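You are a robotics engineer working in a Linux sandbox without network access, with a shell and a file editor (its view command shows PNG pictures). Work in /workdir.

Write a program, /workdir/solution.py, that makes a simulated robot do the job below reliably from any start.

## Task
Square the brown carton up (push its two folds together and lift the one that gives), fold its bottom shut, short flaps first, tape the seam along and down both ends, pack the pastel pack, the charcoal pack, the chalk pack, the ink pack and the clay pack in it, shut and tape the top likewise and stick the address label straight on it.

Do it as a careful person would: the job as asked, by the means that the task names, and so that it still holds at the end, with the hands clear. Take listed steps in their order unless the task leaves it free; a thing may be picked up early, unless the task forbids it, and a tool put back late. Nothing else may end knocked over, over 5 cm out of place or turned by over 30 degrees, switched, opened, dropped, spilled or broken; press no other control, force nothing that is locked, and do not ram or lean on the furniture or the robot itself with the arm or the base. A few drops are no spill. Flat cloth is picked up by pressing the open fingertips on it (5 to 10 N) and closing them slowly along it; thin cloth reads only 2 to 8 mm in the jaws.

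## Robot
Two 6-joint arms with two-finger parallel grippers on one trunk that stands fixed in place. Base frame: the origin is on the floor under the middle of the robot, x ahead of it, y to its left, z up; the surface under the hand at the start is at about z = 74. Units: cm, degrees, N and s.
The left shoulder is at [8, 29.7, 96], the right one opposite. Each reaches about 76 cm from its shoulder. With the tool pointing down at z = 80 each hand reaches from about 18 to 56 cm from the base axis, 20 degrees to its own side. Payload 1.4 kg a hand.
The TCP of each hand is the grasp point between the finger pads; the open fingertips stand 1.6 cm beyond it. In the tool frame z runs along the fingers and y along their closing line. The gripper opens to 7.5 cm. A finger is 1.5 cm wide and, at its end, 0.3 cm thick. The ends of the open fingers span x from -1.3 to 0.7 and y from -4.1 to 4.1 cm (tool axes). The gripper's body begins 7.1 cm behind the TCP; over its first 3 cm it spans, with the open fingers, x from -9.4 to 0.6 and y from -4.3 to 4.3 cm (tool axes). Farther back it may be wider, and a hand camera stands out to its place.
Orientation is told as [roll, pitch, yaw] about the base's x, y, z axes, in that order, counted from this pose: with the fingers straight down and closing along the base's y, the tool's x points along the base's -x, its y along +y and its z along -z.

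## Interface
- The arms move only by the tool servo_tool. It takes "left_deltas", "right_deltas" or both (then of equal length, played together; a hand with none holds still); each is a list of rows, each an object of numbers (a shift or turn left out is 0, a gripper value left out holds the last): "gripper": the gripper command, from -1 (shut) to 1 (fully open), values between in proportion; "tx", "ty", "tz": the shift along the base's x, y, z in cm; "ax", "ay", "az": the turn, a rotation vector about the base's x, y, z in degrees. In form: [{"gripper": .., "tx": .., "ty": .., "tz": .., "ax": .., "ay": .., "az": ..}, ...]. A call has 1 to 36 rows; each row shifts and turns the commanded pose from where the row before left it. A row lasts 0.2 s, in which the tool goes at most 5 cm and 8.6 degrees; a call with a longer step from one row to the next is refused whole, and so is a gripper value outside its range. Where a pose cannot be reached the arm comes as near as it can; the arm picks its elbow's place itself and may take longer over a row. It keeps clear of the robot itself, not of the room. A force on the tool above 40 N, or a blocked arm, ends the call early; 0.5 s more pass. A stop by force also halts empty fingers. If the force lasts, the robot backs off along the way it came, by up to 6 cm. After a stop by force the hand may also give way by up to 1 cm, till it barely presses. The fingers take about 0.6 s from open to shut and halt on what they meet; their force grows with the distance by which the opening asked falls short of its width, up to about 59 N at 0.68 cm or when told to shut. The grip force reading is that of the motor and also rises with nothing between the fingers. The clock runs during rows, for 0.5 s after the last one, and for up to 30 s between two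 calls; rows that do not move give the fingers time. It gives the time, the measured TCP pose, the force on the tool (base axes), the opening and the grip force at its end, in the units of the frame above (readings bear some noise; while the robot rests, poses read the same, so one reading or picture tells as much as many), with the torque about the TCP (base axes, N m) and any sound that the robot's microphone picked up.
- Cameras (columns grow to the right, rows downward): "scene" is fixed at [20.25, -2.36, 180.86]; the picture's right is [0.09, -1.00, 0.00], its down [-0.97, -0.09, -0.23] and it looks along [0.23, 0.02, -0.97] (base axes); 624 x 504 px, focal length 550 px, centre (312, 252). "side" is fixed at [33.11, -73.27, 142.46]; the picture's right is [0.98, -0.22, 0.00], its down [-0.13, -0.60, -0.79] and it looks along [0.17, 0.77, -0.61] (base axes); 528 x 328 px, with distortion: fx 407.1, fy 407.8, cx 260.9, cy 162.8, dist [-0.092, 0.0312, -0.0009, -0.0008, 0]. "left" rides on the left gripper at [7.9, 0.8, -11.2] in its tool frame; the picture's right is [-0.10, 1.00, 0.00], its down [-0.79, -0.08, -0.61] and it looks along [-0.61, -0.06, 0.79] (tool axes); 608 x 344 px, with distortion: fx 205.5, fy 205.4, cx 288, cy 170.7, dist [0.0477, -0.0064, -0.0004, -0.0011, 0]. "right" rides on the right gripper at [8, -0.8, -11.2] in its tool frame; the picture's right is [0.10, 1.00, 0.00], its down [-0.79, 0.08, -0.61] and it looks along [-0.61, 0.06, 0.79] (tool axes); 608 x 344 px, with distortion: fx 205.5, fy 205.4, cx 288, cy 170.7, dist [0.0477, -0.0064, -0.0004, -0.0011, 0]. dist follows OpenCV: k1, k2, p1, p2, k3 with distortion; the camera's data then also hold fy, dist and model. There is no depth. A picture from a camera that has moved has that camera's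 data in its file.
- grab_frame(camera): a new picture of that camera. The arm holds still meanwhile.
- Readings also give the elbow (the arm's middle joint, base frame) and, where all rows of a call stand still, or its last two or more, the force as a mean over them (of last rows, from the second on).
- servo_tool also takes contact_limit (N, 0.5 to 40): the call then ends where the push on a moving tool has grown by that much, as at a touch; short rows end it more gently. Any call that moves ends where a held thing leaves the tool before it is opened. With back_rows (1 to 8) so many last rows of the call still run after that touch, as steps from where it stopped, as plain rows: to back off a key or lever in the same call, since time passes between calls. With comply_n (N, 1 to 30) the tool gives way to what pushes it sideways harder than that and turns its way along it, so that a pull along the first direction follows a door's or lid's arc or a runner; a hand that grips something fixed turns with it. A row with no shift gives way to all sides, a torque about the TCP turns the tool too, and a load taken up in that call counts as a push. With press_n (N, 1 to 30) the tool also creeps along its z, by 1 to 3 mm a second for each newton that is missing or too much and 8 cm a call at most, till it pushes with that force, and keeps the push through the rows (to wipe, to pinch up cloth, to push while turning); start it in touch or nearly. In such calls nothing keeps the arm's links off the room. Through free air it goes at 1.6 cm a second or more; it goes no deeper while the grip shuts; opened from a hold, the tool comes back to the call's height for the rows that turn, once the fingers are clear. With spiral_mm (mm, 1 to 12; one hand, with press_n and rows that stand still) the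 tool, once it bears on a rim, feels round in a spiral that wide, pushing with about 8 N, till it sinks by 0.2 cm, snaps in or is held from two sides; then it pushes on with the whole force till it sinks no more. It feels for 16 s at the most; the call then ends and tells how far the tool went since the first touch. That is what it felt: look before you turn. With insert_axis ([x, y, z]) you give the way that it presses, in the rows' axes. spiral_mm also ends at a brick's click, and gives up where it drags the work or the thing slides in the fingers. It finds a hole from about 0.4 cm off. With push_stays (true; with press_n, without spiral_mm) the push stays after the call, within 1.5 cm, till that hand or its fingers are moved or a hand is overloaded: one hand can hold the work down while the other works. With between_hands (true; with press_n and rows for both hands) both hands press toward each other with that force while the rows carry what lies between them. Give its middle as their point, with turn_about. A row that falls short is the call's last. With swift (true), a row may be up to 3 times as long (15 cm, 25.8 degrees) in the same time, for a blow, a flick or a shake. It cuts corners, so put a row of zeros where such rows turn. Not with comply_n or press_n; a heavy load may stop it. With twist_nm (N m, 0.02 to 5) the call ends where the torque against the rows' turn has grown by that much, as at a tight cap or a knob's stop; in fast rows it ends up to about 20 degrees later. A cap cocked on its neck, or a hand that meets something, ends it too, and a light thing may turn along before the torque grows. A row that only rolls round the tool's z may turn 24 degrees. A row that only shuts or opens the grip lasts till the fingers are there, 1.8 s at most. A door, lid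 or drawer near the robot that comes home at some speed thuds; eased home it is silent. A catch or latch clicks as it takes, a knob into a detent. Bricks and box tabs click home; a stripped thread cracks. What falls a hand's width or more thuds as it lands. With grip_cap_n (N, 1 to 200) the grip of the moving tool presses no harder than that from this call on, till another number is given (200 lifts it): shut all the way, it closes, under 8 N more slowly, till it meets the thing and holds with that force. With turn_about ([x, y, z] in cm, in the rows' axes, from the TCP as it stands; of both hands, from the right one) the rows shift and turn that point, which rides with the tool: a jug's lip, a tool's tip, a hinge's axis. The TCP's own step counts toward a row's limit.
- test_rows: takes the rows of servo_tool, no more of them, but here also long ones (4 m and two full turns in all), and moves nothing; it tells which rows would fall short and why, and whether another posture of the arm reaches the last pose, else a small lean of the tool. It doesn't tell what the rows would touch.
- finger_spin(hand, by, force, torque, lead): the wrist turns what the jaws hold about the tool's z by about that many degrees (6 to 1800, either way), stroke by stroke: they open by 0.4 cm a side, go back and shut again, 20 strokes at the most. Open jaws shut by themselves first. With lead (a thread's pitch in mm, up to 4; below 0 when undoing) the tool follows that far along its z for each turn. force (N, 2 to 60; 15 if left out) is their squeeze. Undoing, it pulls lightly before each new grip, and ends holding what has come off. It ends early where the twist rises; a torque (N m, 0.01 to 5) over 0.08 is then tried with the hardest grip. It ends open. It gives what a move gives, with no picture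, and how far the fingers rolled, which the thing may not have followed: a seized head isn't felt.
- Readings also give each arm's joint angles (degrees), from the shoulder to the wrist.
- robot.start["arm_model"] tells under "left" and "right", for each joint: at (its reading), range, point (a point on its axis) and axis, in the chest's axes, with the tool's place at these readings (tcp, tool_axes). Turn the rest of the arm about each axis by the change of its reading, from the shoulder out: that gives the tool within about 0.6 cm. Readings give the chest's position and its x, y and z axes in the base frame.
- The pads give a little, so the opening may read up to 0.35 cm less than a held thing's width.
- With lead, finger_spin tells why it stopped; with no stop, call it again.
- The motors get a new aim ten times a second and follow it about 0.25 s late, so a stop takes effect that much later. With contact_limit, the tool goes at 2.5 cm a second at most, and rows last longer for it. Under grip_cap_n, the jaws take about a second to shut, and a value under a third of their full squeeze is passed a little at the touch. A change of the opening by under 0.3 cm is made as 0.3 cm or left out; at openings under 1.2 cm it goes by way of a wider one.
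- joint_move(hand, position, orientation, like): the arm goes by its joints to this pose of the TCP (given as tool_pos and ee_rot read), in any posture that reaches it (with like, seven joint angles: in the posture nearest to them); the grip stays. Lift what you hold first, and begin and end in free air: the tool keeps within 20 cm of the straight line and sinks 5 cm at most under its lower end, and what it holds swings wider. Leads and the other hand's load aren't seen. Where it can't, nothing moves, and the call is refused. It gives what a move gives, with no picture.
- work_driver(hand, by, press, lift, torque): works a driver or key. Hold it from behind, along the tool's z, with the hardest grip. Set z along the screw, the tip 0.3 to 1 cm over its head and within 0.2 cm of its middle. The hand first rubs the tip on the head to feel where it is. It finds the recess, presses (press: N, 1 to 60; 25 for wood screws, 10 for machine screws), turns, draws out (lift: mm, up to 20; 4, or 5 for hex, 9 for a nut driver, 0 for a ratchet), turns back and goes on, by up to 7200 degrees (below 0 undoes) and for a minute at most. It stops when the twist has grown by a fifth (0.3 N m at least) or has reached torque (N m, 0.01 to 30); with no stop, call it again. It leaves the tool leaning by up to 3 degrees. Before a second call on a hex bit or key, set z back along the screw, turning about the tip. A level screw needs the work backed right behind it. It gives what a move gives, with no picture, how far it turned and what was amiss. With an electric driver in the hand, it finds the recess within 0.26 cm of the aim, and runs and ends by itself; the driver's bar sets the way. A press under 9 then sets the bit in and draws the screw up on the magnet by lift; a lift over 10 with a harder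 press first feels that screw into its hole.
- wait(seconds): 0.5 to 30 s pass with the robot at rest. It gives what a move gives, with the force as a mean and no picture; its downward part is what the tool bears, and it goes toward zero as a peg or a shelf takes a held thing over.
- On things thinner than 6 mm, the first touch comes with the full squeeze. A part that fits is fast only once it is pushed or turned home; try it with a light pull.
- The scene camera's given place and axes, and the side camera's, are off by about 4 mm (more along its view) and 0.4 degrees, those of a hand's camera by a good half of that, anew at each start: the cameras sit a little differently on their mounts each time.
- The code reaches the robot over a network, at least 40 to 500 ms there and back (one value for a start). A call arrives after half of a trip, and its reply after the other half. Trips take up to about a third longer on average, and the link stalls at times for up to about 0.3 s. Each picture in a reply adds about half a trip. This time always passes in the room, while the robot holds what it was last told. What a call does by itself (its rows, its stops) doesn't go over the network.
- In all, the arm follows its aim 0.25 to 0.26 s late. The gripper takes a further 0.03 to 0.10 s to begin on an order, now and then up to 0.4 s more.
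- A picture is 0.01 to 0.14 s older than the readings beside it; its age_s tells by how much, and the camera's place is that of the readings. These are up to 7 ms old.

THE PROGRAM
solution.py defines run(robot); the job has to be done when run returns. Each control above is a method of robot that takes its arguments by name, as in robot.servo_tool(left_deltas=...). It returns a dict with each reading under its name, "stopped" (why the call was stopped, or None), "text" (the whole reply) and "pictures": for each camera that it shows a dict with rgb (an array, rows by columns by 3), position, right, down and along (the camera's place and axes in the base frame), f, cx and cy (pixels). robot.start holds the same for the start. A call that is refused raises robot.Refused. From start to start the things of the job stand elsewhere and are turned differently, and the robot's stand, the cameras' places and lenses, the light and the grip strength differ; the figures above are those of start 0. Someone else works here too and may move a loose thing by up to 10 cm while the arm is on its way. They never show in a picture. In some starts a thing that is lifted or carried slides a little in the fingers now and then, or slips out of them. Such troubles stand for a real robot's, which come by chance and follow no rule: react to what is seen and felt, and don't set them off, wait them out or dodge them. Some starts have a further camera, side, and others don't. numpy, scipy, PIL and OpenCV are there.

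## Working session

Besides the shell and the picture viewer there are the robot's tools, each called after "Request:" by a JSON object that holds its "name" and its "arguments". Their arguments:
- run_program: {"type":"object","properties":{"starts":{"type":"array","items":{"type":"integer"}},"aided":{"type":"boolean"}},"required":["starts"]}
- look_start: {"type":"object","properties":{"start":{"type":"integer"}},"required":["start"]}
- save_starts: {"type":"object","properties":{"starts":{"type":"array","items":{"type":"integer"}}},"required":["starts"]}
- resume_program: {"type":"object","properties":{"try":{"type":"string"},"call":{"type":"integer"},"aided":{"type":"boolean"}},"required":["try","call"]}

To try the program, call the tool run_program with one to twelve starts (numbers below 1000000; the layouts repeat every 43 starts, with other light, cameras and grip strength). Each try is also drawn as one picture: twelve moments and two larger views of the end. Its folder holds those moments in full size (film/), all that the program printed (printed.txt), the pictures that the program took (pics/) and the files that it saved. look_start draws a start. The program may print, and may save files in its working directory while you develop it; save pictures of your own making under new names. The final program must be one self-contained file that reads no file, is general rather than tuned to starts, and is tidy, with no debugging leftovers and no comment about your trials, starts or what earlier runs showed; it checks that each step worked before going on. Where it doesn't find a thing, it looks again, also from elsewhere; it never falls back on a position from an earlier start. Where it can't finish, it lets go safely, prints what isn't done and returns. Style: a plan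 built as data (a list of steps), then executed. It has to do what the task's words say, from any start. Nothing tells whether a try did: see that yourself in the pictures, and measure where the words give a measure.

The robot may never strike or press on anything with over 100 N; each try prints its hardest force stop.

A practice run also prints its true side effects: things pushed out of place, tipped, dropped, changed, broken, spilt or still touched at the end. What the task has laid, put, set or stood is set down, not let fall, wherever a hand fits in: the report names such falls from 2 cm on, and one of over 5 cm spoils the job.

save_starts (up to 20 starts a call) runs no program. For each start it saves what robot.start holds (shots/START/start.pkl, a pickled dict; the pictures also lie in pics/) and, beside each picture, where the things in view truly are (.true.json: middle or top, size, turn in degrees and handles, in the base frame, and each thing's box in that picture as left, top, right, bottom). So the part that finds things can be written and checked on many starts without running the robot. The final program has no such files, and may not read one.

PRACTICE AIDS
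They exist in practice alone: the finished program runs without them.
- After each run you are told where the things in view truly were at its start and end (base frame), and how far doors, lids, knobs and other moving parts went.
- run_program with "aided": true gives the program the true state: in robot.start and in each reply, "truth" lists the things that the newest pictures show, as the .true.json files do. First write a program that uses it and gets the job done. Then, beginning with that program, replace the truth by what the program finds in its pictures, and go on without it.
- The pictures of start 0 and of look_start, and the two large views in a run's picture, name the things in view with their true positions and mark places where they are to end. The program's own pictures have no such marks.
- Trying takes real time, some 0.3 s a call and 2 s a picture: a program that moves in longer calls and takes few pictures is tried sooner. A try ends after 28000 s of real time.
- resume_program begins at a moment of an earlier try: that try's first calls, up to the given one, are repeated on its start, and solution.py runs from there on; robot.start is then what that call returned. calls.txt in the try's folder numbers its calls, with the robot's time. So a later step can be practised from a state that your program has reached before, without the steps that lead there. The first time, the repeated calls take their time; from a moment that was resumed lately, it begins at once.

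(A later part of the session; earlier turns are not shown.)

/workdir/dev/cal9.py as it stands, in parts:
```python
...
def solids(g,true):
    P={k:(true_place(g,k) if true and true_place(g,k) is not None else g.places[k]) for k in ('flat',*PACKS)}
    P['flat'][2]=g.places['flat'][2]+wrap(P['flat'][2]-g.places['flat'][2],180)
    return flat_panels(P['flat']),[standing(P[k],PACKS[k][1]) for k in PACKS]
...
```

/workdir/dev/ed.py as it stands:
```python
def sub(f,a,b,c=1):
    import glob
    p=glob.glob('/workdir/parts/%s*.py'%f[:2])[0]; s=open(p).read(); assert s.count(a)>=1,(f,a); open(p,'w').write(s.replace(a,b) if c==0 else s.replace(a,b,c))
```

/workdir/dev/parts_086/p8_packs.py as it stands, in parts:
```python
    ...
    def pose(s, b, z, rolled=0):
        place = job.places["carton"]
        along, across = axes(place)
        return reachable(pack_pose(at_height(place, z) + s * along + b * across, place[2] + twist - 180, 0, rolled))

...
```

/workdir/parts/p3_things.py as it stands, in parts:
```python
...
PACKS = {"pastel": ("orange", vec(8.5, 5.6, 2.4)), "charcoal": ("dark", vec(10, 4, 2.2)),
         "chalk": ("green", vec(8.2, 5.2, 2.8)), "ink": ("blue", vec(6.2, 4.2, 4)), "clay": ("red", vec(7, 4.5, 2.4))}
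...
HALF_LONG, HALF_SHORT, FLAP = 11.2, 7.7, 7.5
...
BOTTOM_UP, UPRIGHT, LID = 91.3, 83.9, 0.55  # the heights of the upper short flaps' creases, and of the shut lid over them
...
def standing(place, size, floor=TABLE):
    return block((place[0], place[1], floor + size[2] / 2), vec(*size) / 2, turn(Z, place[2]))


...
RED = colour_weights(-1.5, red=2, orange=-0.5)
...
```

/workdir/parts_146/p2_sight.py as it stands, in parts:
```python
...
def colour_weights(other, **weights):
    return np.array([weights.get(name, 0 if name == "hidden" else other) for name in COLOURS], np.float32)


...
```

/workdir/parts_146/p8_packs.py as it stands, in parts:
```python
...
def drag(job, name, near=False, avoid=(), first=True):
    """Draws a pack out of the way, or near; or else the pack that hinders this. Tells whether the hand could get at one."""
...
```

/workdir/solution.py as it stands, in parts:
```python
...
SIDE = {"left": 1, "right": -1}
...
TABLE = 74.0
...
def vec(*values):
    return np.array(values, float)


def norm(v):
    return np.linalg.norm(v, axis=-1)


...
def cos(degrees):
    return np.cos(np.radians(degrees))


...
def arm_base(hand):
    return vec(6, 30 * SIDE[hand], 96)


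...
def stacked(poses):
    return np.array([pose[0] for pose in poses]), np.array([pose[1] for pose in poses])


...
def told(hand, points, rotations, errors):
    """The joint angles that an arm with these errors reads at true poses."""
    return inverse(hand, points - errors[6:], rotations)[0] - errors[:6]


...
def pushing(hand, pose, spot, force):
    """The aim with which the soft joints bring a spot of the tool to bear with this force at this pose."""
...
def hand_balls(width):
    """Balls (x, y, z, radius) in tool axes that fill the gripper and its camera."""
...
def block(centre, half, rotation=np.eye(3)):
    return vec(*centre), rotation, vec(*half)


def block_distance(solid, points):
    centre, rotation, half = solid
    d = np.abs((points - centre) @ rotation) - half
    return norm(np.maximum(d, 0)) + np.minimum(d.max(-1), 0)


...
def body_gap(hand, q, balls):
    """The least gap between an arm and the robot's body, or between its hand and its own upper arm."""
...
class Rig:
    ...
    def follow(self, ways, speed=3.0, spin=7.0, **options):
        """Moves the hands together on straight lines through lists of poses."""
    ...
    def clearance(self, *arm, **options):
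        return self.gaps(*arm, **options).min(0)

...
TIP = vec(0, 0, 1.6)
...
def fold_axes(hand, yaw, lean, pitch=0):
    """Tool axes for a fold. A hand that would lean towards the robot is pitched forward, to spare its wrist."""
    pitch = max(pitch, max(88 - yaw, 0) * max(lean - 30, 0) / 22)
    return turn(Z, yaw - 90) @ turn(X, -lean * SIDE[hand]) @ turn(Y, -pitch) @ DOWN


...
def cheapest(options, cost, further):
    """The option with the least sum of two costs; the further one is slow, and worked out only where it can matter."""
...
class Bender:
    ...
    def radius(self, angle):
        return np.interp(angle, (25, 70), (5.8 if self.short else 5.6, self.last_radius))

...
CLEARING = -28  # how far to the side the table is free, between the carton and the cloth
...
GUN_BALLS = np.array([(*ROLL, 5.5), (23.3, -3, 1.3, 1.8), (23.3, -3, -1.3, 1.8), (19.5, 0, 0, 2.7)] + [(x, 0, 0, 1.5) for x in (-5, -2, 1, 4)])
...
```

```bash
cd /workdir; sed -n 2080,2560p solution.py
```

```text
def tape_leg(job, hand):
    """The contrasts down a hand's end of the carton, seen with that hand's camera."""
    place = job.places["carton"]
    along, across = axes(place)
    job.travel(hand, Clamp(job, job.crease + 2, 56, 0, 0).pose(hand, place, 4), width=0, hold=1)
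    view, edge = job.view(hand), at_height(place, job.crease + LID) + SIDE[hand] * HALF_LONG * along
    return vec(*[contrast(view, edge - down * Z, Z, across) for down in (1.5, 2.6, 3.7)])


def check_tape(job, yaw):
    """Turns the carton to the hands, and looks down both its ends and along the seam."""
    steer(job, yaw)
    bare = {f"{hand} end": tape_leg(job, hand).max(1) < LEG_CONTRAST for hand in SIDE}
    view, (along, across), top = job.view(), axes(job.places["carton"]), at_height(job.places["carton"], job.crease + LID)
    bare["seam"] = np.max([contrast(view, top + s * along, along, across) for s in range(-9, 10, 2)], 1) < SEAM_CONTRAST
    if bare["seam"].sum() > 6:
        job.flaps.update(near=53, far=53)
    for name, spots in bare.items():
        if spots.any():
            raise Failed(f"the tape does not cover the {name}", back=2)


# ---------------------------------------------------------------- the packs

PAD, HOVER = vec(-0.3, 0, 0.9), 1.2
# Two stacks in the middle, clear of the short flaps' swing: how far across a pack goes in and ends, the height of what
# is beneath it, and its turn. It goes a little farther than there is room, so that the light carton's wall comes to lie against the hand.
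BERTHS = {"pastel": (1.5, 4.7, 74.8, 0), "charcoal": (-1.8, -4.5, 74.8, 0), "chalk": (-2.3, -3.9, 77, 90),
          "ink": (3.4, 4.5, 77.2, 0), "clay": (-2.6, -4, 79.8, 90)}


def pack_pose(top, yaw, pitch=0, roll=0):
    return placing(PAD, top - Z, turn(Z, yaw) @ turn(X, roll) @ turn(Y, -pitch) @ DOWN)


def pack_opening(name):
    return min(PACKS[name][1][1] + 2.6, OPEN)


def grasp_pose(name, place, grasp):
    """The pose that takes a pack; a grasp is (yaw from the pack's, pitch, roll)."""
    return pack_pose(at_height(place, TABLE + PACKS[name][1][2]), place[2] + grasp[0], *grasp[1:])


def grasp_room(job, name, place, grasp):
    """How much more room a grasp leaves the left arm than it needs."""
    poses, width = [backed(grasp_pose(name, place, grasp), by) for by in (0, 5)], pack_opening(name)
    joints, gap = job.room("left", poses, width, (name, "table"))
    centres, radii = arm_balls("left", inverse("left", *stacked(poses))[0], hand_balls(width))
    beside = min((block_distance(job.solids[tall], centres) - radii).min() for tall in ("carton", "board"))
    return min(joints / 4 - 1, gap - 0.4, beside - 2.3, body_gap("left", told("left", *stacked(poses), job.errors["left"]), hand_balls(width)).min() - 2.3)


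def pack_grasp(job, name, place):
    """The most upright grasp with which the left hand can take a pack, if there is one. After a failure it asks for more room."""
    grasps = [(flip, pitch, roll) for pitch in (0, 5, -5, 10, -10, 15, -15) for roll in (0, 5, -5, 10, -10) for flip in (0, 180)]
    grasps.sort(key=lambda grasp: abs(grasp[1]) + 2 * abs(grasp[2]))
    return next((grasp for grasp in grasps if grasp_room(job, name, place, grasp) > 0.3 * job.failures), None)


def lane(job, name, way):
    """Points that cover what a pack sweeps on a way."""
    return np.vstack([footprint(job.places[name] + share * way, PACKS[name][1]) for share in np.linspace(0.2, 1, 7)])


def drag_ways(job, name, near, avoid):
    """Shifts that bring a pack clear of the work place and of circles to avoid, and into easy reach if it has to come near; the best first."""
    place, ways, circles = job.places[name], [], np.array([(*job.work, 16), *avoid])
    for x in np.arange(job.front + 7, 70, 2):
        for y in range(12, 44, 2):
            way, reach = vec(x - place[0], y - place[1], 0), norm(vec(x, y) - arm_base("left")[:2])
            end = footprint(place + way, PACKS[name][1])
            if 24 < reach < (51 if near else 64) and norm(way) > 2 and (norm(end[:, None, :2] - circles[:, :2]) > circles[:, 2]).all():
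                on_way, at_end = job.gap(lane(job, name, way), name), job.gap(end, name)
                if at_end > 0.5:
                    ways.append((norm(way) + 0.7 * max(0, reach - 47) + 8 * max(0, 3 - at_end) + 12 * max(0, 1 - on_way), *way))
    return [vec(*way[1:]) for way in sorted(ways)[:80]]


def plan_drag(job, name, near, avoid):
    """The pose with the shut fingertips on a pack's top, and the way to draw it, if there is one.

    Best are steep fingers, which do not slide, on the rear of the top, where they do not tip it.
    """
    place, size = job.places[name], PACKS[name][1]
    outward, ways = heading(at_height(place, 0) - arm_base("left")), drag_ways(job, name, near, avoid)
    for leans, rear, gap in (((10, 20, 30, 39), 1, 1.5), ((30, 36, 41, 0, -15), 0.4, 1), ((20, 30, 36, 41, 0, -15), 0, 0.3), ((60, 66), 1, 0.3)):
        rotations = np.array([leaning(outward + aside, lean, roll) for lean in leans for aside in (0, 25, -25, 60) for roll in (0, 60, -60, 105, -105)])
        for way in ways:
            rim = ((size[:2] / 2 - 0.9) / (abs(unit(way) @ turn(Z, place[2])[:, :2]) + 1e-6)).min()
            heel = at_height(place, TABLE + size[2]) - rear * rim * unit(way)
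            points = heel + np.array([2.5 * Z, *np.linspace(0 * Z, way, 6)])[:, None] - rotations @ TIP
            q, margins = inverse("left", points, np.broadcast_to(rotations, (*points.shape, 3)))
            free = (margins.min(0) > 1.5) & (job.clearance("left", q, 0, (name, "table", *PACKS) if gap < 1 else (name, "table"), other=False).min(0) > gap)
            if free.any() and (not near or pack_grasp(job, name, place + way)):
                return placing(TIP, heel, rotations[free.argmax()]), way
    return None, None


def drag(job, name, near=False, avoid=(), first=True):
    """Draws a pack out of the way, or near; or else the pack that hinders this. Tells whether the hand could get at one."""
    place, (start, way) = job.places[name], plan_drag(job, name, near, avoid)
    swept, room = (lane(job, name, 0 * Z), 5) if start is None else (lane(job, name, way), 0)
    gap, other = min([(block_distance(job.solids[other], swept).min(), other) for other in PACKS.keys() & job.solids.keys() - {name}], default=(9, None))
    if first and gap < room and drag(job, other, avoid=[*avoid, *[(x, y, room + 2.5) for x, y, _ in swept]], first=False):
        return True
    if start is None:
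        return False
    job.travel("left", shifted(start, 2.5 * Z), width=0, hold=1)
    if job.seek_near(name) > 1.5:
        return True
    start = shifted(start, (job.places[name] - place) * (1, 1, 0))
    job.line("left", shifted(job.aim["left"], start[0] + 1.5 * Z - job.pose("left")[0]), speed=1, hold=1)
    job.settle("left", start[0] + 1.5 * Z, 0.25, 1)
    lag = (job.aim["left"][0] - job.pose("left")[0]) * (1, 1, 0)
    job.line("left", shifted(start, lag), pushing("left", shifted(start, lag), TIP, -5 * Z), speed=0.6, hold=1)
    level = job.spot("left", TIP)[2]
    for share in np.linspace(0, 1, int(norm(way) / 4) + 2)[1:]:
        job.line("left", pushing("left", shifted(start, share * way), TIP, 2.5 * unit(way) - 5 * Z), speed=1.2)
        if abs(job.spot("left", TIP)[2] - level) > 0.8:
            break
    job.line("left", job.pose("left"), shifted(job.pose("left"), 4 * Z), speed=1.5, hold=1)
    job.note(name, place + way)
    job.seek_near(name)
    return True


def clear_work_place(job):
    """Draws aside the packs that lie where the carton is to stand, or behind that."""
    for name in PACKS:
        for tried in range(4):
            if job.places[name][1] < job.work[1] + 9.5 or norm(footprint(job.places[name], PACKS[name][1])[:, :2] - job.work).min() < 12.5:
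                drag(job, name, first=tried < 2)


def clear_left_fold(job):
    """Draws aside the packs that would keep the left hand from its fold."""
    place = choose_flat_place(job)
    for name in PACKS:
        if fold_room(job, place)[0] > fold_room(job, place, name)[0] + 1.5:
            drag(job, name, avoid=[(*on(place, (22, 0, 0))[:2], 7)], first=False)


def reach_for(job, name):
    """Brings the open left hand over a pack, drawing that near first if need be. Tells the pose that takes it."""
    for tried in range(9):
        known = job.places[name]
        grasp = pack_grasp(job, name, known)
        if grasp is not None:
            job.travel("left", backed(grasp_pose(name, known, grasp), 4.5), width=pack_opening(name), hold=2)
            moved, place = job.seek_near(name), job.places[name]
            if moved < 1.5 and abs(wrap(place[2] - known[2])) < 15 and grasp_room(job, name, place, grasp) > -0.5:
                return grasp_pose(name, place, grasp)
        elif not drag(job, name, near=True, first=tried < 3):
            break
    raise Failed(f"the {name} pack cannot be reached")


def seize(job, name):
    """Takes a pack from the table. Tells how far its middle lies from the pads, along it."""
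    size, pose = PACKS[name][1], reach_for(job, name)
    over = backed(pose, 2.8)
    job.line("left", shifted(over, job.aim["left"][0] - job.pose("left")[0]), speed=1.5, hold=1)
    job.settle("left", over[0], 0.2)
    job.shift("left", pose[0] - over[0], speed=0.6, hold=1)
    job.settle("left", pose[0], 0.35, 1)
    job.grip("left", 0, grip_cap_n=12)
    if abs(job.width("left") - size[1]) > 0.5:
        raise Failed(f"the fingers missed the {name} pack")
    place = find_pack(job.view("left"), name, around(job.places[name], 8))
    point, rotation = job.pose("left")
    offset = 0 if place is None else (at_height(place, point[2]) - point - rotation @ PAD) @ unit(rotation[:, 0] * (1, 1, 0))
    job.forget(name)
    job.hold("left", name, np.array([(x * size[0], 0, size[2] / 2, 2.8) for x in (-0.25, 0.25)]))
    job.pack_taken_at = pose
    job.line("left", backed(job.aim["left"], 5), speed=2)
    return np.clip(offset, -1, 1)


def put_pack_back(job):
    name, pose = job.held["left"], job.pack_taken_at
    job.travel("left", backed(pose, 6), hold=1)
    job.line("left", backed(pose, 2), backed(pose, -0.1), speed=0.7, hold=1)
    job.grip("left", pack_opening(name))
    job.hold("left", None)
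    job.note(name, job.places[name])
    job.line("left", backed(pose, 6))


def reachable(pose):
    """The pose, tipped away from the left shoulder as far as the arm needs to reach it."""
    axis = np.cross(pose[0] - arm_base("left"), Z)
    tipped = [placing(PAD, pose[0] + pose[1] @ PAD, turn(axis, angle) @ pose[1]) for angle in range(0, 40, 2)]
    return next((option for option in tipped if margin("left", option) > 3), tipped[-1])


def berth_pose(job, name, s, b, z):
    """The pose that holds a pack's top so far along and across the carton, at a height; the hand leans away from the wall."""
    place, (_, aside, _, twist) = job.places["carton"], BERTHS[name]
    top = on(place, (s, -b - job.off_across, z))
    return reachable(pack_pose(top, place[2] + twist - 180, 0, 0 if twist else 10 * np.sign(aside)))


def sight_carton(job, name):
    """Learns how far across from its known place the left hand's camera, between the long flaps, sees the carton."""
    place, size, (point, rotation), view = job.places["carton"], PACKS[name][1], job.pose("left"), job.view("left")
    view.blank(block(point + rotation[:, 2] * size[2] / 2, size / 2 + 0.4, rotation))
    seen = find_brown(view, lambda values: carton_shape(values, UPRIGHT, job.flaps), place, 0.3)
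    if seen is not None and abs(seen[2] - place[2]) < 10:
        job.off_across = np.clip(at_height(seen - place, 0) @ axes(place)[1], -2.5, 2.5)


def lower_pack(job, name, way, leeway):
    """Lowers a pack through points (along, across, height), and lets go of it if it gets down to within the leeway."""
    start, *way = [berth_pose(job, name, *point) for point in way]
    job.line("left", start, speed=2, hold=1)
    job.settle("left", start[0], 0.3, 1)
    lag = (job.aim["left"][0] - job.pose("left")[0]) * (1, 1, 0)
    job.line("left", *[shifted(pose, lag) for pose in way], speed=1.2, spin=5, hold=1)
    job.settle("left", way[-1][0], 0.3, 1)
    job.shift("left", -1.5 * Z, speed=0.7, hold=1)
    if job.pose("left")[0][2] < way[-1][0][2] - HOVER + leeway:
        job.grip("left", PACKS[name][1][1] + 0.9)
        job.hold("left", None)
    out = backed((job.pose("left")[0], way[-1][1]), 3.2)
    job.line("left", out, *[pose for pose in way[-3::-1] if pose[0][2] > out[0][2]], shifted(start, Z / 2), speed=2)


def stow(job, name, offset):
    """Puts the pack in the hand into the carton, the hand's body before its camera. Where it is held up, it tries a little to the side."""
    size, (entry, aside, floor, twist) = PACKS[name][1], BERTHS[name]
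    low, s = floor + size[2] + HOVER, np.clip(-0.15 - offset, -1.1, 0.6)
    if twist:
        way = np.array([(0, entry + offset / 2, 86.5), (0, aside, 85.2), (0, aside, low)])
    else:
        way = np.array([(1.5, entry, 86.5), (1.5, entry, 84.2), (-0.8, entry, 83.6), (s, aside, max(82, low)), (s, aside, low)])
    over = partial(berth_pose, job, name, *way[0, :2])
    for _ in range(3):
        job.travel("left", over(94.5 + size[2]), hold=2)
        if not job.moved("carton"):
            break
    if not twist:
        sight_carton(job, name)
    job.line("left", over(94.5 + size[2]), over(91), speed=2)
    for nudge, leeway in ((0, 1.7), (0.9, 1.4), (-0.9, 1.2), (1.8, 1.2)):
        if job.held["left"]:
            lower_pack(job, name, way + nudge * np.sign(aside) * Y, leeway)
    job.line("left", over(97), speed=2)
    if job.held["left"]:
        raise Failed("the hand did not get down into the carton")


def inside(job, name):
    """Whether a pack is seen in the carton: by the scene camera, or else by its colour from above. Shaded card can pass for orange."""
    carton, view, colour = job.find("carton"), job.view(), PACKS[name][0]
    place = find_pack(view, name, around(carton, 11), BERTHS[name][2])
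    if colour == "orange" and job.seek(view, name):
        return False
    if place is not None:
        return True
    job.travel("left", berth_pose(job, "pastel", 0, 1.5, 98), hold=2)
    share, count = job.view("left").share([corners(standing(carton, (20, 13, 6), TABLE + 1))], colour)
    job.travel("left", ASIDE)
    return share * count > 450


def pack(job, name):
    if name not in job.solids and inside(job, name):
        return
    steer(job, 90, 2.2)
    job.find(name)
    stow(job, name, seize(job, name))
    job.travel("left", ASIDE)
    if not inside(job, name) and job.seek(job.view(), name):
        raise Failed(f"the {name} pack is not in the carton")


# ---------------------------------------------------------------- the label

LABEL_YAW, LABEL_ASIDE = 80, 2.8


def label_pose(edge, yaw, depth, pitch, skew):
    """The pose that holds a label so deep from the middle of its near edge, with the hand skewed in the label's plane."""
    ahead = turn(Z, yaw) @ X
    rotation = frame(cos(pitch) * ahead - sin(pitch) * Z, -Z) @ turn(Z, 90) @ turn(Y, skew)
    return placing(0.8 * Z, edge + (depth - 0.8) * ahead, rotation)


def feeder_pose(place, depth, skew):
    return label_pose(on(place, (-LABEL[0] / 2, 0, 0), LABEL_Z), place[2], depth, 28, skew)


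def choose_skew(job):
    """The hand's skew that leaves the arm the most room, at the feeder and over the carton."""
    def mark(skew):
        joints, gap = job.room("right", [feeder_pose(job.places["label"], depth, skew) for depth in (-2, 1.7)], 4.5, ("feeder",))
        over_lid = label_pose(on(job.places["carton"], (-LABEL[0] / 2, 0, 2), UPRIGHT), LABEL_YAW, 1.7, 30, skew)
        return min(joints, margin("right", over_lid), 12) + 3 * min(gap, 2) - 0.1 * abs(skew)

    return max(range(-35, 36, 5), key=mark)


def take_label(job):
    """Draws the label off its feeder by the end that stands over."""
    steer(job, LABEL_YAW, 1.8)
    job.find("label")
    for _ in range(3):
        place, job.skew = job.places["label"], choose_skew(job)
        before, at = (feeder_pose(place, depth, job.skew) for depth in (-2, 1.7))
        job.travel("right", before, width=4.5, hold=1)
        if not job.moved("label"):
            break
    job.settle("right", before[0])
    job.shift("right", at[0] - before[0], speed=1, hold=1)
    job.settle("right", at[0])
    job.grip("right", 0, grip_cap_n=200)
    job.hold("right", "label", np.array([(x, 0, z, 1.5) for x in (-2.5, 2.5) for z in (3, 7, 10)]))
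    job.line("right", shifted(at, 9 * (Z - axes(place)[0])), speed=1, hold=1)


def over_label(place, s, up, b=0):
    return placing(TIP, on(place, (s, b, up), UPRIGHT + LID), leaning(-60, 40))


def dab(job, place, s, b=0):
    """Presses a spot of the label with the left hand's fingertips."""
    pose = over_label(place, s, 0, b)
    job.line("left", over_label(place, s, 1.8, b), speed=1.5)
    job.line("left", pose, pushing("left", pose, TIP, -8 * Z), speed=1, hold=3)


def lay_label(job):
    """Lays the label along the lid, pins its free end and draws the right hand's fingers from under the other."""
    def held(s, up):
        return label_pose(on(place, (s, 0, up + 0.3), UPRIGHT + LID), place[2], 1.7, 30, job.skew)

    job.find("carton")
    for _ in range(3):
        carton = job.places["carton"]
        place = vec(*on(carton, (0, LABEL_ASIDE, 0))[:2], carton[2])
        job.travel("right", held(-3.5, 10), hold=1)
        if not job.moved("carton"):
            break
    job.settle("right", held(-3.5, 10)[0])
    job.line("right", held(-3.5, 6.5), held(-5.2, 3.5), held(-5.7, 1.2), speed=1, hold=1)
    job.settle("right", held(-5.7, 1.2)[0], 0.3, 1)
    job.hold("right", None)
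    view = job.view()
    seen = find_label(view, UPRIGHT + LID + 0.6, place)
    if seen is None and find_label(view, LABEL_Z, job.places["label"]) is not None:
        raise Failed("the label stayed on its feeder", back=1)
    if seen is not None and 4 < abs(wrap(seen[2] - place[2], 180)) < 25:
        place[2] -= wrap(seen[2] - place[2], 180)
        job.line("right", held(-5.7, 1.2), speed=1, spin=2, hold=1)
    job.travel("left", over_label(place, 4, 4), width=0, hold=1)
    dab(job, place, 4)
    job.line("right", held(-5.7, 1.8), width=1.6, hold=3)
    job.line("right", held(-8.5, 2.2), speed=0.6)
    job.line("right", held(-12.5, 3), held(-16, 6), speed=1.5)
    job.line("left", over_label(place, 4, 0), over_label(place, 4, 6))


def find_laid_label(job):
    job.park(*SIDE)
    carton = job.find("carton")
    for view in job.views("carton"):
        place = find_label(view, UPRIGHT + LID, carton)
        if place is not None:
            return vec(place[0], place[1], carton[2] + wrap(place[2] - carton[2], 180))
    raise Failed("the label is not to be seen on the lid")


def press_label(job):
    """Presses the label down all over, from its pinned end on, and looks whether it lies straight."""
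    place = find_laid_label(job)
    job.travel("left", over_label(place, 2.5, 4), width=0, hold=1)
    for s, b in ((2.2, 0), (0, 0), (-2.2, 0), (-4.5, 0), (-4.5, 2.4), (0, 2.4), (4.5, 2.4), (4.5, -2.4), (0, -2.4), (-4.5, -2.4)):
        dab(job, place, s, b)
        job.line("left", over_label(place, s, 1.8, b))
    job.shift("left", 6 * Z)
    if abs(find_laid_label(job)[2] - job.places["carton"][2]) > 8:
        raise Failed("the label is askew")


# ---------------------------------------------------------------- the plan

PLAN = [
    ("look round", survey),
    *[(f"learn where the {hand} hand is", calibrate, hand) for hand in SIDE],
    ("clear the work place", clear_work_place),
    ("lay the gun ready", turn_gun),
    ("make room at the carton's left fold", clear_left_fold),
    ("square the carton up", square),
    ("stand it bottom up", stand_up),
    *[(f"fold the bottom's {name} short flap", fold_short, name) for name in ("right", "left")],
    *[(f"fold the bottom's {name} long flap", fold_long, name) for name in ("far", "near")],
    ("tape the bottom", tape),
    ("lay the gun down", rest_gun),
    ("check the bottom's tape", check_tape, 90),
    ("turn it over", turn_over),
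    *[(f"pack the {name} pack", pack, name) for name in PACKS],
    *[(f"fold the top's {name} short flap", fold_short, name) for name in ("right", "left")],
    *[(f"fold the top's {name} long flap", fold_long, name) for name in ("far", "near")],
    ("tape the top", tape),
    ("lay the gun down again", rest_gun),
    ("check the top's tape", check_tape, LABEL_YAW),
    ("take the label", take_label),
    ("lay the label on", lay_label),
    ("press the label down", press_label),
    ("put the gun back", return_gun),
]


def withdraw(job, hand):
    """Draws a hand back along its fingers, and lifts it till it is clear of the carton."""
    lifts = [shifted(backed(job.aim[hand], 4), up * Z) for up in (5, 9, 13, 17)]
    centres, radii = arm_balls(hand, inverse(hand, *stacked(lifts))[0], np.vstack([hand_balls(job.width(hand)), job.load[hand]]))
    clear = (block_distance(job.solids.get("carton", job.solids["table"]), centres) - radii).min(-1) > 1
    job.line(hand, backed(job.aim[hand], 3), *lifts[:1 + np.r_[clear, True].argmax()], speed=2, may_stop=True)


def let_go(job):
    """Eases every push, puts down what the hands carry, and draws them back."""
    job.follow({hand: [job.pose(hand)] for hand in SIDE}, speed=1.5, may_stop=True)
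    job.anchors.clear()
    job.adrift.update(SIDE)
    for hand in SIDE:
        if job.width(hand) < 1 and job.held[hand] != "label":
            job.hold(hand, None)
        if job.width(hand) > 0.1 and not job.held[hand]:
            job.grip(hand, min(job.width(hand) + 2, OPEN))
        if norm(job.aim[hand][0] - PARKED[hand][0]) > 3:
            withdraw(job, hand)
    if job.held["right"] == "gun":
        put_gun(job, choose_lay_place(job))
    if job.held["left"]:
        put_pack_back(job)
    job.park(*SIDE)


def attempt(job, words, step, *arguments):
    """Runs a step. Where it goes wrong, it tells the trouble."""
    try:
        step(job, *arguments)
    except Exception as trouble:
        print(f"Could not {words}: {trouble}")
        return trouble
    return None


def execute(job, number=0):
    """Goes through the plan, with four tries for each step. Tells what is not done."""
    tries, undone = [0] * len(PLAN), []
    while number < len(PLAN):
        job.failures = tries[number]
        trouble = attempt(job, *PLAN[number])
        if trouble is None:
            number += 1
            continue
        for _ in range(2):
            if attempt(job, "let go", let_go) is None:
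                break
        tries[number] += 1
        if tries[number] < 4:
            number -= getattr(trouble, "back", 0)
        else:
            last = number + 1 if PLAN[number][1] in (check_tape, return_gun) else len(PLAN) - ("gun home" in job.places)
            undone += [words for words, *_ in PLAN[number:last]]
            number = last
    return undone


def run(robot):
    undone = execute(Job(robot))
    print("Not done: " + "; ".join(undone) if undone else "The carton is packed, taped and labelled.")
```

```bash
cd /workdir; awk 'length>140 && !/dbg\(/ {print FILENAME":"FNR": "$0}' parts/p*.py; cat dev/ed.py; cat dev/build.py
```

```text
parts/p3_things.py:59: PAINT_WEIGHTS = np.array([0 * RED, colour_weights(-0.7, grey=0.3, white=0.2, dark=0.2), RED, colour_weights(-1, orange=1, brown=0.1, yellow=-0.4), RED])
parts/p3_things.py:207:         return all(np.sum(paints == paint) > 150 and np.mean(marks[paints == paint] > 0) > least for paint, least in ((GRIP, 0.72), (TAPE, 0.55)))
parts/p4_job.py:84:             self.solids["carton"] = standing(place, (22.8, 15.8, self.crease + LID - TABLE + max(FLAP * cos(min(self.flaps.values())), 1.2)))
parts/p4_job.py:88:             bulk = {"handle": block(X, (7, 1.2, 1.6)), "nose": block((21, -2, 0), (3.75, 2.75, 2.9)), "plate": block((11, 1, -2.75), (5.5, 2.8, 0.2)),
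parts/p4_job.py:97:             block_distance(self.solids[name], at_height(spot, TABLE + 2)) > -1 for name in ("wall", "board", "carton") if name in self.solids)
parts/p4_job.py:102:             view.blank(*[(centre, rotation, half + 0.8) for key, (centre, rotation, half) in self.solids.items() if key.startswith(("feeder", "gun"))])
parts/p4_job.py:169:         slopes = [self.sample(self.inside, points, errors + step) - self.sample(self.inside, points, errors - step) for step in np.eye(9) / 10]
parts/p4_job.py:213:                 + 4 * max(0, 2 - job.gap(outline, "carton", "body", "gun", *PACKS)) + 4 * max(0, 3 - job.gap(nose, "carton", "gun", *PACKS)))
parts/p5_square.py:204:         pusher = bearing("right", SHUT_TIP, foot + up * Z + lead, fold_axes("right", yaw, lean), (0.7 - force @ wall_way(yaw, 0)) * wall_way(yaw, 0) - 0.7 * Z)
parts/p5_square.py:303:     job.line("left", flap_pinch(stood + 0.2 * Z, FOLDING_YAW, 90, 4, depth), flap_pinch(stood, FOLDING_YAW, 90, 0, depth), speed=1, spin=3, hold=1)
parts/p6_flaps.py:135:             self.farther = np.clip(self.farther * (1 if self.short else 0.6) + 0.45 * (self.radius(self.angle) - reach), -1.2, 1.4 if self.short else 0.6)
parts/p6_flaps.py:173:     bent = bender.bend(lambda push: pushing(anchor, rest, 0 * Z, 0.6 * push * bender.out), lambda: (job.pose(anchor)[0] - origin) * (1, 1, 0))
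parts/p6_flaps.py:228:         rooms = [self.job.room(hand, [self.pose(hand, place, off) for place in places for off in (0, 2.5)], 0, ("carton", *PACKS)) for hand in SIDE]
parts/p6_flaps.py:232:         self.job.follow({hand: [pushing(hand, self.pose(hand, place, 0, up), TIP, 0.45 * Z * (up > 1) - share * self.force * side * self.axis(place))
parts/p7_tape.py:21: GUN_BALLS = np.array([(*ROLL, 5.5), (23.3, -3, 1.3, 1.8), (23.3, -3, -1.3, 1.8), (19.5, 0, 0, 2.7)] + [(x, 0, 0, 1.5) for x in (-5, -2, 1, 4)])
parts/p7_tape.py:153:     in_the_way = (job.solids["carton"], standing(flat, (37.5, 25, 1.2)), standing(flat, (41, 14, 6)), block(lying_spot(job) - 6 * Y, (12.5, 12, 16)))
parts/p7_tape.py:161:         gap = min((block_distance(solid, centres) - np.tile(GUN_BALLS[:, 3], 2)).min() for name, solid in job.solids.items() if name != "table")
parts/p7_tape.py:163:         return 0.2 * abs(centres[:, 1] - CLEARING).max() + 2 * max(0, 3 - gap) + max(0, abs(norm(place[:2] - arm_base("right")[:2]) - 35) - 9)
parts/p7_tape.py:169:         return 0.5 * max(0, 10 - joints) + 30 * (joints < 1) + 3 * max(0, 1.5 - gap) + 5 * max(0, TABLE + 0.5 - (centres[:, 2] - radii).min())
parts/p7_tape.py:175:     return cheapest([vec(*spot, rise, *attitude) for spot in product(range(24, 57, 4), range(-50, -17, 4), range(0, 360, 15))], cost, strain)
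parts/p7_tape.py:246:     """How far across the roller is seen from where a pose of the gun puts it. Under its weight the gun swings about a point over its handle."""
parts/p8_packs.py:31:     return min(joints / 4 - 1, gap - 0.4, beside - 2.3, body_gap("left", told("left", *stacked(poses), job.errors["left"]), hand_balls(width)).min() - 2.3)
parts/p8_packs.py:47:     """Shifts that bring a pack clear of the work place and of circles to avoid, and into easy reach if it has to come near; the best first."""
parts/p8_packs.py:67:     for leans, rear, gap in (((10, 20, 30, 39), 1, 1.5), ((30, 36, 41, 0, -15), 0.4, 1), ((20, 30, 36, 41, 0, -15), 0, 0.3), ((60, 66), 1, 0.3)):
parts/p8_packs.py:68:         rotations = np.array([leaning(outward + aside, lean, roll) for lean in leans for aside in (0, 25, -25, 60) for roll in (0, 60, -60, 105, -105)])
parts/p8_packs.py:74:             free = (margins.min(0) > 1.5) & (job.clearance("left", q, 0, (name, "table", *PACKS) if gap < 1 else (name, "table"), other=False).min(0) > gap)
parts/p8_packs.py:84:     gap, other = min([(block_distance(job.solids[other], swept).min(), other) for other in PACKS.keys() & job.solids.keys() - {name}], default=(9, None))
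def sub(f,a,b,c=1):
    import glob
    p=glob.glob('/workdir/parts/%s*.py'%f[:2])[0]; s=open(p).read(); assert s.count(a)>=1,(f,a); open(p,'w').write(s.replace(a,b) if c==0 else s.replace(a,b,c))
import glob,re,sys,ast
src=''.join(open(f).read() for f in sorted(glob.glob('/workdir/parts/p*.py')))
src=''.join(l for l in src.splitlines(True) if not l.lstrip().startswith('dbg('))
assert 'dbg' not in src; ast.parse(src)
out=sys.argv[1] if len(sys.argv)>1 else '/workdir/solution.py'
open(out,'w').write(src); print(out,len(src.splitlines()),'lines')
```

```bash
cd /workdir; cp -r parts parts_147; cp solution.py sol_147.py; cd dev; cat > e.py <<'EOF'
from ed import sub
sub('p3','''colour_weights(-0.7, grey=0.3, white=0.2, dark=0.2), RED, colour_weights(-1,''','''colour_weights(-0.7, grey=0.3, white=0.2, dark=0.2), RED,
                          colour_weights(-1,''')
sub('p3','''np.mean(marks[paints == paint] > 0) > least for paint''','''np.mean(marks[paints == paint] > 0) > least
                   for paint''')
sub('p4','''            self.solids["carton"] = standing(place, (22.8, 15.8, self.crease + LID - TABLE + max(FLAP * cos(min(self.flaps.values())), 1.2)))''',
'''            height = self.crease + LID - TABLE + max(FLAP * cos(min(self.flaps.values())), 1.2)
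            self.solids["carton"] = standing(place, (22.8, 15.8, height))''')
sub('p4','''(3.75, 2.75, 2.9)), "plate"''','''(3.75, 2.75, 2.9)),
                    "plate"''')
sub('p4','''TABLE + 2)) > -1 for name in ("wall"''','''TABLE + 2)) > -1
            for name in ("wall"''')
sub('p4','''in self.solids.items() if key.startswith(("feeder", "gun"))])''','''in self.solids.items()
                         if key.startswith(("feeder", "gun"))])''')
sub('p4','''errors - step) for step in np.eye(9) / 10]''','''errors - step)
                  for step in np.eye(9) / 10]''')
sub('p4','''"gun", *PACKS)) + 4 * max(0, 3 - job.gap(nose''','''"gun", *PACKS))
                + 4 * max(0, 3 - job.gap(nose''')
sub('p5','''fold_axes("right", yaw, lean), (0.7 - force''','''fold_axes("right", yaw, lean),
                         (0.7 - force''')
sub('p5','''FOLDING_YAW, 90, 0, depth), speed=1, spin=3, hold=1)''','''FOLDING_YAW, 90, 0, depth),
             speed=1, spin=3, hold=1)''')
sub('p6','''            self.farther = np.clip(self.farther * (1 if self.short else 0.6) + 0.45 * (self.radius(self.angle) - reach), -1.2, 1.4 if self.short else 0.6)''',
'''            kept, most = (1, 1.4) if self.short else (0.6, 0.6)
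            self.farther = np.clip(kept * self.farther + 0.45 * (self.radius(self.angle) - reach), -1.2, most)''')
sub('p6','''0.6 * push * bender.out), lambda:''','''0.6 * push * bender.out),
                       lambda:''')
sub('p6','''0, ("carton", *PACKS)) for hand in SIDE]''','''0, ("carton", *PACKS))
                 for hand in SIDE]''')
sub('p6','''        self.job.follow({hand: [pushing(hand, self.pose(hand, place, 0, up), TIP, 0.45 * Z * (up > 1) - share''','''        lift = 0.45 * Z * (up > 1)
        self.job.follow({hand: [pushing(hand, self.pose(hand, place, 0, up), TIP, lift - share''')
sub('p7','''(19.5, 0, 0, 2.7)] + [(x''','''(19.5, 0, 0, 2.7)]
                     + [(x''')
sub('p7','''standing(flat, (41, 14, 6)), block(''','''standing(flat, (41, 14, 6)),
                  block(''')
sub('p7','''np.tile(GUN_BALLS[:, 3], 2)).min() for name''','''np.tile(GUN_BALLS[:, 3], 2)).min()
                  for name''')
sub('p7','''        return 0.2 * abs(centres[:, 1] - CLEARING).max() + 2 * max(0, 3 - gap) + max(0, abs(norm(place[:2] - arm_base("right")[:2]) - 35) - 9)''',
'''        reach = norm(place[:2] - arm_base("right")[:2])
        return 0.2 * abs(centres[:, 1] - CLEARING).max() + 2 * max(0, 3 - gap) + max(0, abs(reach - 35) - 9)''')
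sub('p7','''        return 0.5 * max(0, 10 - joints) + 30 * (joints < 1) + 3 * max(0, 1.5 - gap) + 5 * max(0, TABLE + 0.5 - (centres[:, 2] - radii).min())''',
'''        lowest = (centres[:, 2] - radii).min()
        return 0.5 * max(0, 10 - joints) + 30 * (joints < 1) + 3 * max(0, 1.5 - gap) + 5 * max(0, TABLE + 0.5 - lowest)''')
sub('p7','''    return cheapest([vec(*spot, rise, *attitude) for spot in product(range(24, 57, 4), range(-50, -17, 4), range(0, 360, 15))], cost, strain)''',
'''    spots = product(range(24, 57, 4), range(-50, -17, 4), range(0, 360, 15))
    return cheapest([vec(*spot, rise, *attitude) for spot in spots], cost, strain)''')
sub('p7','''puts it. Under its weight the gun swings about a point over its handle."""''','''puts it.

    Under its weight the gun swings about a point over its handle.
    """''')
sub('p8','''    return min(joints / 4 - 1, gap - 0.4, beside - 2.3, body_gap("left", told("left", *stacked(poses), job.errors["left"]), hand_balls(width)).min() - 2.3)''',
'''    body = body_gap("left", told("left", *stacked(poses), job.errors["left"]), hand_balls(width)).min()
    return min(joints / 4 - 1, gap - 0.4, beside - 2.3, body - 2.3)''')
sub('p8','''and of circles to avoid, and into easy reach if it has to come near; the best first."""''','''and of circles to avoid, and near if need be; the best first."""''')
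sub('p8','''0.4, 1), ((20, 30, 36, 41, 0, -15), 0, 0.3)''','''0.4, 1),
                             ((20, 30, 36, 41, 0, -15), 0, 0.3)''')
sub('p8','''lean, roll) for lean in leans for aside''','''lean, roll)
                              for lean in leans for aside''')
sub('p8','''            free = (margins.min(0) > 1.5) & (job.clearance("left", q, 0, (name, "table", *PACKS) if gap < 1 else (name, "table"), other=False).min(0) > gap)''',
'''            ignore = (name, "table", *PACKS) if gap < 1 else (name, "table")
            free = (margins.min(0) > 1.5) & (job.clearance("left", q, 0, ignore, other=False).min(0) > gap)''')
sub('p8','''    gap, other = min([(block_distance(job.solids[other], swept).min(), other) for other in PACKS.keys() & job.solids.keys() - {name}], default=(9, None))
    if first and gap < room and drag(job, other,''','''    others = PACKS.keys() & job.solids.keys() - {name}
    gap, nearest = min([(block_distance(job.solids[each], swept).min(), each) for each in others], default=(9, None))
    if first and gap < room and drag(job, nearest,''')
EOF
python3 e.py; cd ..; tail -c 200 parts/p2_sight.py | cat -A | tail -4; head -3 parts/p3_things.py; sed -n 78,95p parts/p8_packs.py
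```

```text
  def cost(values):$
            return doubt(values) - sum(cv2.sumElems(cv2.copyTo(weights, self.outline(shape(values))))[0] for shape, weights in layers)$
$
        return descend(cost, starts, steps)$

# ---------------------------------------------------------------- the things; a place is (x, y, yaw)

            free = (margins.min(0) > 1.5) & (job.clearance("left", q, 0, ignore, other=False).min(0) > gap)
            if free.any() and (not near or pack_grasp(job, name, place + way)):
                return placing(TIP, heel, rotations[free.argmax()]), way
    return None, None


def drag(job, name, near=False, avoid=(), first=True):
    """Draws a pack out of the way, or near; or else the pack that hinders this. Tells whether the hand could get at one."""
    place, (start, way) = job.places[name], plan_drag(job, name, near, avoid)
    swept, room = (lane(job, name, 0 * Z), 5) if start is None else (lane(job, name, way), 0)
    others = PACKS.keys() & job.solids.keys() - {name}
    gap, nearest = min([(block_distance(job.solids[each], swept).min(), each) for each in others], default=(9, None))
    if first and gap < room and drag(job, nearest, avoid=[*avoid, *[(x, y, room + 2.5) for x, y, _ in swept]], first=False):
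        return True
    if start is None:
        return False
    job.travel("left", shifted(start, 2.5 * Z), width=0, hold=1)
    if job.seek_near(name) > 1.5:
```

```bash
cd /workdir; sed -i '1i\\' parts/p3_things.py; grep -n "other" parts/p8_packs.py; python3 dev/build.py; python3 dev/lint.py solution.py; diff sol_147.py solution.py | grep -c '^[<>]'; cd dev; export OMP_NUM_THREADS=1; timeout 550 python3 mock2.py 3 7 2>&1 | tail -15
```

```text
78:            free = (margins.min(0) > 1.5) & (job.clearance("left", q, 0, ignore, other=False).min(0) > gap)
88:    others = PACKS.keys() & job.solids.keys() - {name}
89:    gap, nearest = min([(block_distance(job.solids[each], swept).min(), each) for each in others], default=(9, None))
/workdir/solution.py 2586 lines
unused def run
unused attr back 29
longest line 140 over 140: 0
85
3 f18 W[41  0] |29 lay_label:mr 0.8 t1003
7 f23 W[41  0] t1012
```

Request:
{"name": "run_program", "arguments": {"starts": [114,115,116,117,118,119,120,121,122,123,124,125]}}

```text
start 114: the program ran to its end; ended at 1507 s after 824 calls; force stops 0; side effects: none; picture: runs/148_start114/film.png
truly, at the start (base frame, cm): brown carton middle [46.3, 4.0, 74.2], turned -84.0 degrees; pastel pack middle [48.9, 22.3, 75.2], turned -48.0 degrees; brown carton inside top [41.9, 3.6, 81.8], turned -84.0 degrees; charcoal pack middle [40.2, 35.6, 75.1], turned 21.0 degrees; chalk pack middle [68.7, 7.5, 75.4], turned 50.0 degrees; ink pack middle [61.4, 37.0, 76.0], turned -179.0 degrees; clay pack middle [71.9, 19.7, 75.2], turned 155.0 degrees; address label middle [75.4, -23.5, 81.5], turned -102.0 degrees; brown carton back bottom flap middle [39.1, -11.8, 75.1], turned to 0.0 degrees (shut 90.0, open 0.0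); brown carton front bottom flap middle [37.5, 3.1, 74.2], turned to 0.0 degrees (shut 90.0, open 0.0); brown carton left bottom flap middle [37.5, 6.6, 74.8], turned to 0.0 degrees (shut 90.0, open 0.0); brown carton left wall middle [45.9, 7.5, 74.8], turned to 2.0 degrees (shut 90.0, open 0.0); brown carton back wall middle [47.9, -10.9, 75.1], turned to 178.0 degrees (shut 90.0, open 0.0); brown carton right wall middle [48.3, -14.4, 74.4], turned to 2.0 degrees (shut 90.0, open 0.0); brown carton left top flap middle [54.4, 8.4, 74.8], turned to 0.0 degrees (shut 90.0, open 0.0); brown carton front top flap middle [55.1, 5.0, 74.2], turned to 0.0 degrees (shut 90.0, open 0.0)
truly, at the end (base frame, cm): brown carton middle [35.2, 0.8, 79.2], turned 78.0 degrees; pastel pack middle [45.6, -1.2, 75.9], turned 169.0 degrees; brown carton inside top [42.8, -0.7, 74.8], turned 78.0 degrees; charcoal pack middle [39.2, 0.8, 75.8], turned 167.0 degrees; chalk pack middle [39.6, 0.8, 78.4], turned 78.0 degrees; ink pack middle [46.4, -1.6, 79.1], turned 170.0 degrees; clay pack middle [39.5, 0.8, 81.0], turned -102.0 degrees; address label middle [40.4, 0.1, 84.5], turned -12.0 degrees; brown carton front top flap middle [39.0, 0.1, 84.3], turned to 90.4 degrees (shut 90.0, open 0.0); brown carton right top flap middle [44.5, 6.8, 83.2], turned to 100.2 degrees (shut 90.0, open 0.0); brown carton left top flap middle [41.2, -7.6, 83.3], turned to 98.7 degrees (shut 90.0, open 0.0); brown carton front bottom flap middle [39.0, 0.1, 74.2], turned to 90.0 degrees (shut 90.0, open 0.0); brown carton right wall middle [45.1, 10.5, 79.2], turned to 87.4 degrees (shut 90.0, open 0.0); brown carton back top flap middle [46.7, -0.9, 84.3], turned to 90.5 degrees (shut 90.0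, open 0.0); brown carton right bottom flap middle [44.5, 6.8, 74.5], turned to 89.7 degrees (shut 90.0, open 0.0); brown carton left wall middle [40.6, -11.4, 79.2], turned to 87.4 degrees (shut 90.0, open 0.0)
truly, parts that move: brown carton back bottom flap turns from 90 (shut) to 0 (open) degrees: 0 at the start, -1.3 to 90.6 on the way, 90 at the end; brown carton front bottom flap turns from 90 (shut) to 0 (open) degrees: 0 at the start, -14.1 to 90.8 on the way, 90 at the end; brown carton left bottom flap turns from 90 (shut) to 0 (open) degrees: 0 at the start, 0 to 167.8 on the way, 89.7 at the end; brown carton left wall turns from 90 (shut) to 0 (open) degrees: 2 at the start, 2 to 135 on the way, 87.4 at the end; brown carton back wall turns from 90 (shut) to 0 (open) degrees: 178 at the start, 45 to 178 on the way, 92.6 at the end; brown carton right wall turns from 90 (shut) to 0 (open) degrees: 2 at the start, 2 to 93.2 on the way, 87.4 at the end; brown carton left top flap turns from 90 (shut) to 0 (open) degrees: 0 at the start, -0.8 to 166.9 on the way, 98.7 at the end; brown carton front top flap turns from 90 (shut) to 0 (open) degrees: 0 at the start, -0.6 to 90.6 on the way, 90.4 at the end
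The carton is packed, taped and labelled.

start 115: the program ran to its end; ended at 1102 s after 667 calls; force stops 0; side effects: none; picture: runs/148_start115/film.png
truly, at the start (base frame, cm): brown carton middle [40.6, 6.0, 74.2], turned -85.0 degrees; pastel pack middle [29.2, 23.3, 75.2], turned 174.0 degrees; brown carton inside top [36.1, 5.6, 81.8], turned -85.0 degrees; charcoal pack middle [43.9, 35.9, 75.1], turned -95.0 degrees; chalk pack middle [39.6, 26.4, 75.4], turned -155.0 degrees; ink pack middle [62.1, 13.7, 76.0], turned -42.0 degrees; clay pack middle [61.2, 28.3, 75.2], turned 158.0 degrees; address label middle [66.6, -20.1, 81.5], turned -86.0 degrees; brown carton back bottom flap middle [33.0, -9.7, 75.1], turned to 0.0 degrees (shut 90.0, open 0.0); brown carton front bottom flap middle [31.7, 5.3, 74.2], turned to 0.0 degrees (shut 90.0, open 0.0); brown carton back wall middle [41.8, -9.0, 75.1], turned to 178.0 degrees (shut 90.0, open 0.0); brown carton left bottom flap middle [31.8, 8.8, 74.8], turned to 0.0 degrees (shut 90.0, open 0.0); brown carton left wall middle [40.3, 9.5, 74.8], turned to 2.0 degrees (shut 90.0, open 0.0); brown carton back top flap middle [50.7, -8.2, 75.1], turned to 0.0 degrees (shut 90.0, open 0.0); brown carton left top flap middle [48.8, 10.2, 74.8], turned to 0.0 degrees (shut 90.0, open 0.0); brown carton front top flap middle [49.4, 6.7, 74.2], turned to 0.0 degrees (shut 90.0, open 0.0)
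truly, at the end (base frame, cm): brown carton middle [30.0, 0.4, 79.2], turned 87.0 degrees; pastel pack middle [40.7, 0.2, 75.9], turned 179.0 degrees; brown carton inside top [37.6, -0.1, 74.8], turned 87.0 degrees; charcoal pack middle [34.7, -0.3, 75.8], turned 177.0 degrees; chalk pack middle [34.7, 0.4, 78.4], turned -94.0 degrees; ink pack middle [41.9, -1.2, 79.1], turned -8.0 degrees; clay pack middle [33.7, 0.3, 80.9], turned -93.0 degrees; address label middle [66.6, -20.1, 81.5], turned -86.0 degrees; brown carton front top flap middle [29.9, 0.4, 88.1], turned to -0.5 degrees (shut 90.0, open 0.0); brown carton right top flap middle [38.3, 11.4, 87.7], turned to 0.1 degrees (shut 90.0, open 0.0); brown carton right wall middle [38.3, 11.4, 79.2], turned to 87.5 degrees (shut 90.0, open 0.0); brown carton left top flap middle [37.1, -7.4, 85.4], turned to 66.4 degrees (shut 90.0, open 0.0); brown carton front bottom flap middle [33.8, 0.1, 74.2], turned to 90.0 degrees (shut 90.0, open 0.0); brown carton right bottom flap middle [38.2, 7.6, 74.5], turned to 89.7 degrees (shut 90.0, open 0.0); brown carton back top flap middle [45.4, 0.1, 88.1], turned to -1.4 degrees (shut 90.0, open 0.0); brown carton left wall middle [37.0, -10.9, 79.2], turned to 87.5 degrees (shut 90.0, open 0.0)
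truly, parts that move: brown carton back bottom flap turns from 90 (shut) to 0 (open) degrees: 0 at the start, -1.5 to 90.6 on the way, 90 at the end; brown carton front bottom flap turns from 90 (shut) to 0 (open) degrees: 0 at the start, -13.5 to 90.6 on the way, 90 at the end; brown carton back wall turns from 90 (shut) to 0 (open) degrees: 178 at the start, 45 to 178 on the way, 92.5 at the end; brown carton left bottom flap turns from 90 (shut) to 0 (open) degrees: 0 at the start, 0 to 166.3 on the way, 89.7 at the end; brown carton left wall turns from 90 (shut) to 0 (open) degrees: 2 at the start, 2 to 135 on the way, 87.5 at the end; brown carton back top flap turns from 90 (shut) to 0 (open) degrees: 0 at the start, -2.3 to 2.9 on the way, -1.4 at the end; brown carton left top flap turns from 90 (shut) to 0 (open) degrees: 0 at the start, -1.4 to 111.1 on the way, 66.4 at the end; brown carton front top flap turns from 90 (shut) to 0 (open) degrees: 0 at the start, -0.5 to 1.3 on the way, -0.5 at the end
Could not lay the gun ready: the move was stopped: stopped in row 7 (right hand): the held thing left the tool; the commanded pose is now the measured one
Could not fold the top's right short flap: the fingers slid off the right flap
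Could not fold the top's right short flap: the fingers slid off the right flap
Could not fold the top's right short flap: the fingers slid off the right flap
Could not fold the top's right short flap: the fingers slid off the right flap
Not done: fold the top's right short flap; fold the top's left short flap; fold the top's far long flap; fold the top's near long flap; tape the top; lay the gun down again; check the top's tape; take the label; lay the label on; press the label down

start 116: the program ran to its end; ended at 1589 s after 819 calls; force stops 0; side effects: none; picture: runs/148_start116/film.png
truly, at the start (base frame, cm): brown carton middle [40.5, 5.5, 74.2], turned -90.0 degrees; pastel pack middle [59.8, 5.3, 75.2], turned 150.0 degrees; brown carton inside top [36.0, 5.5, 81.8], turned -90.0 degrees; charcoal pack middle [28.2, 28.2, 75.1], turned 174.0 degrees; chalk pack middle [43.8, 20.9, 75.4], turned 81.0 degrees; ink pack middle [38.2, 38.3, 76.0], turned -44.0 degrees; clay pack middle [58.9, 18.1, 75.2], turned -85.0 degrees; address label middle [64.5, -21.0, 81.5], turned -90.0 degrees; brown carton left bottom flap middle [32.0, 9.0, 74.8], turned to 0.0 degrees (shut 90.0, open 0.0); red tape gun middle [42.4, -29.6, 76.9], turned 2.0 degrees; brown carton left wall middle [40.5, 9.0, 74.8], turned to 2.0 degrees (shut 90.0, open 0.0); brown carton front bottom flap middle [31.6, 5.5, 74.2], turned to 0.0 degrees (shut 90.0, open 0.0); yellow t-shirt middle [48.1, -52.8, 77.2], its own corners (two of the hem, then the upper outer ends) [[48.9, -64.4, 74.2], [51.4, -50.5, 74.1], [43.4, -51.8, 74.1], [50.9, -56.8, 76.3]], the middle of its top edge [47.1, -60.8, 77.8], 20% lying open; brown carton left top flap middle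 [49.0, 9.0, 74.8], turned to 0.0 degrees (shut 90.0, open 0.0); brown carton front top flap middle [49.4, 5.5, 74.2], turned to 0.0 degrees (shut 90.0, open 0.0); brown carton right bottom flap middle [32.0, -13.0, 74.4], turned to -0.0 degrees (shut 90.0, open 0.0)
truly, at the end (base frame, cm): brown carton middle [33.3, 0.8, 79.2], turned 82.0 degrees; pastel pack middle [44.0, -0.1, 75.9], turned -7.0 degrees; brown carton inside top [40.9, -0.3, 74.8], turned 82.0 degrees; charcoal pack middle [37.4, 1.3, 75.8], turned 173.0 degrees; chalk pack middle [37.8, 0.8, 78.4], turned 82.0 degrees; ink pack middle [44.8, 0.0, 79.1], turned 176.0 degrees; clay pack middle [37.1, 0.8, 81.0], turned -98.0 degrees; address label middle [38.7, 0.4, 84.5], turned -7.0 degrees; brown carton front top flap middle [37.1, 0.3, 84.3], turned to 90.4 degrees (shut 90.0, open 0.0); brown carton right top flap middle [42.1, 7.3, 83.6], turned to 95.0 degrees (shut 90.0, open 0.0); brown carton right wall middle [42.5, 11.1, 79.2], turned to 88.1 degrees (shut 90.0, open 0.0); brown carton front bottom flap middle [37.1, 0.3, 74.2], turned to 90.0 degrees (shut 90.0, open 0.0); brown carton left top flap middle [39.9, -7.3, 83.8], turned to 91.8 degrees (shut 90.0, open 0.0); brown carton back top flap middle [44.8, -0.3, 84.3], turned to 90.4 degrees (shut 90.0, open 0.0); brown carton right bottom flap middle [42.1, 7.3, 74.5], turned to 89.7 degrees (shut 90.0, open 0.0); brown carton left wall middle [39.5, -11.1, 79.2], turned to 88.1 degrees (shut 90.0, open 0.0)
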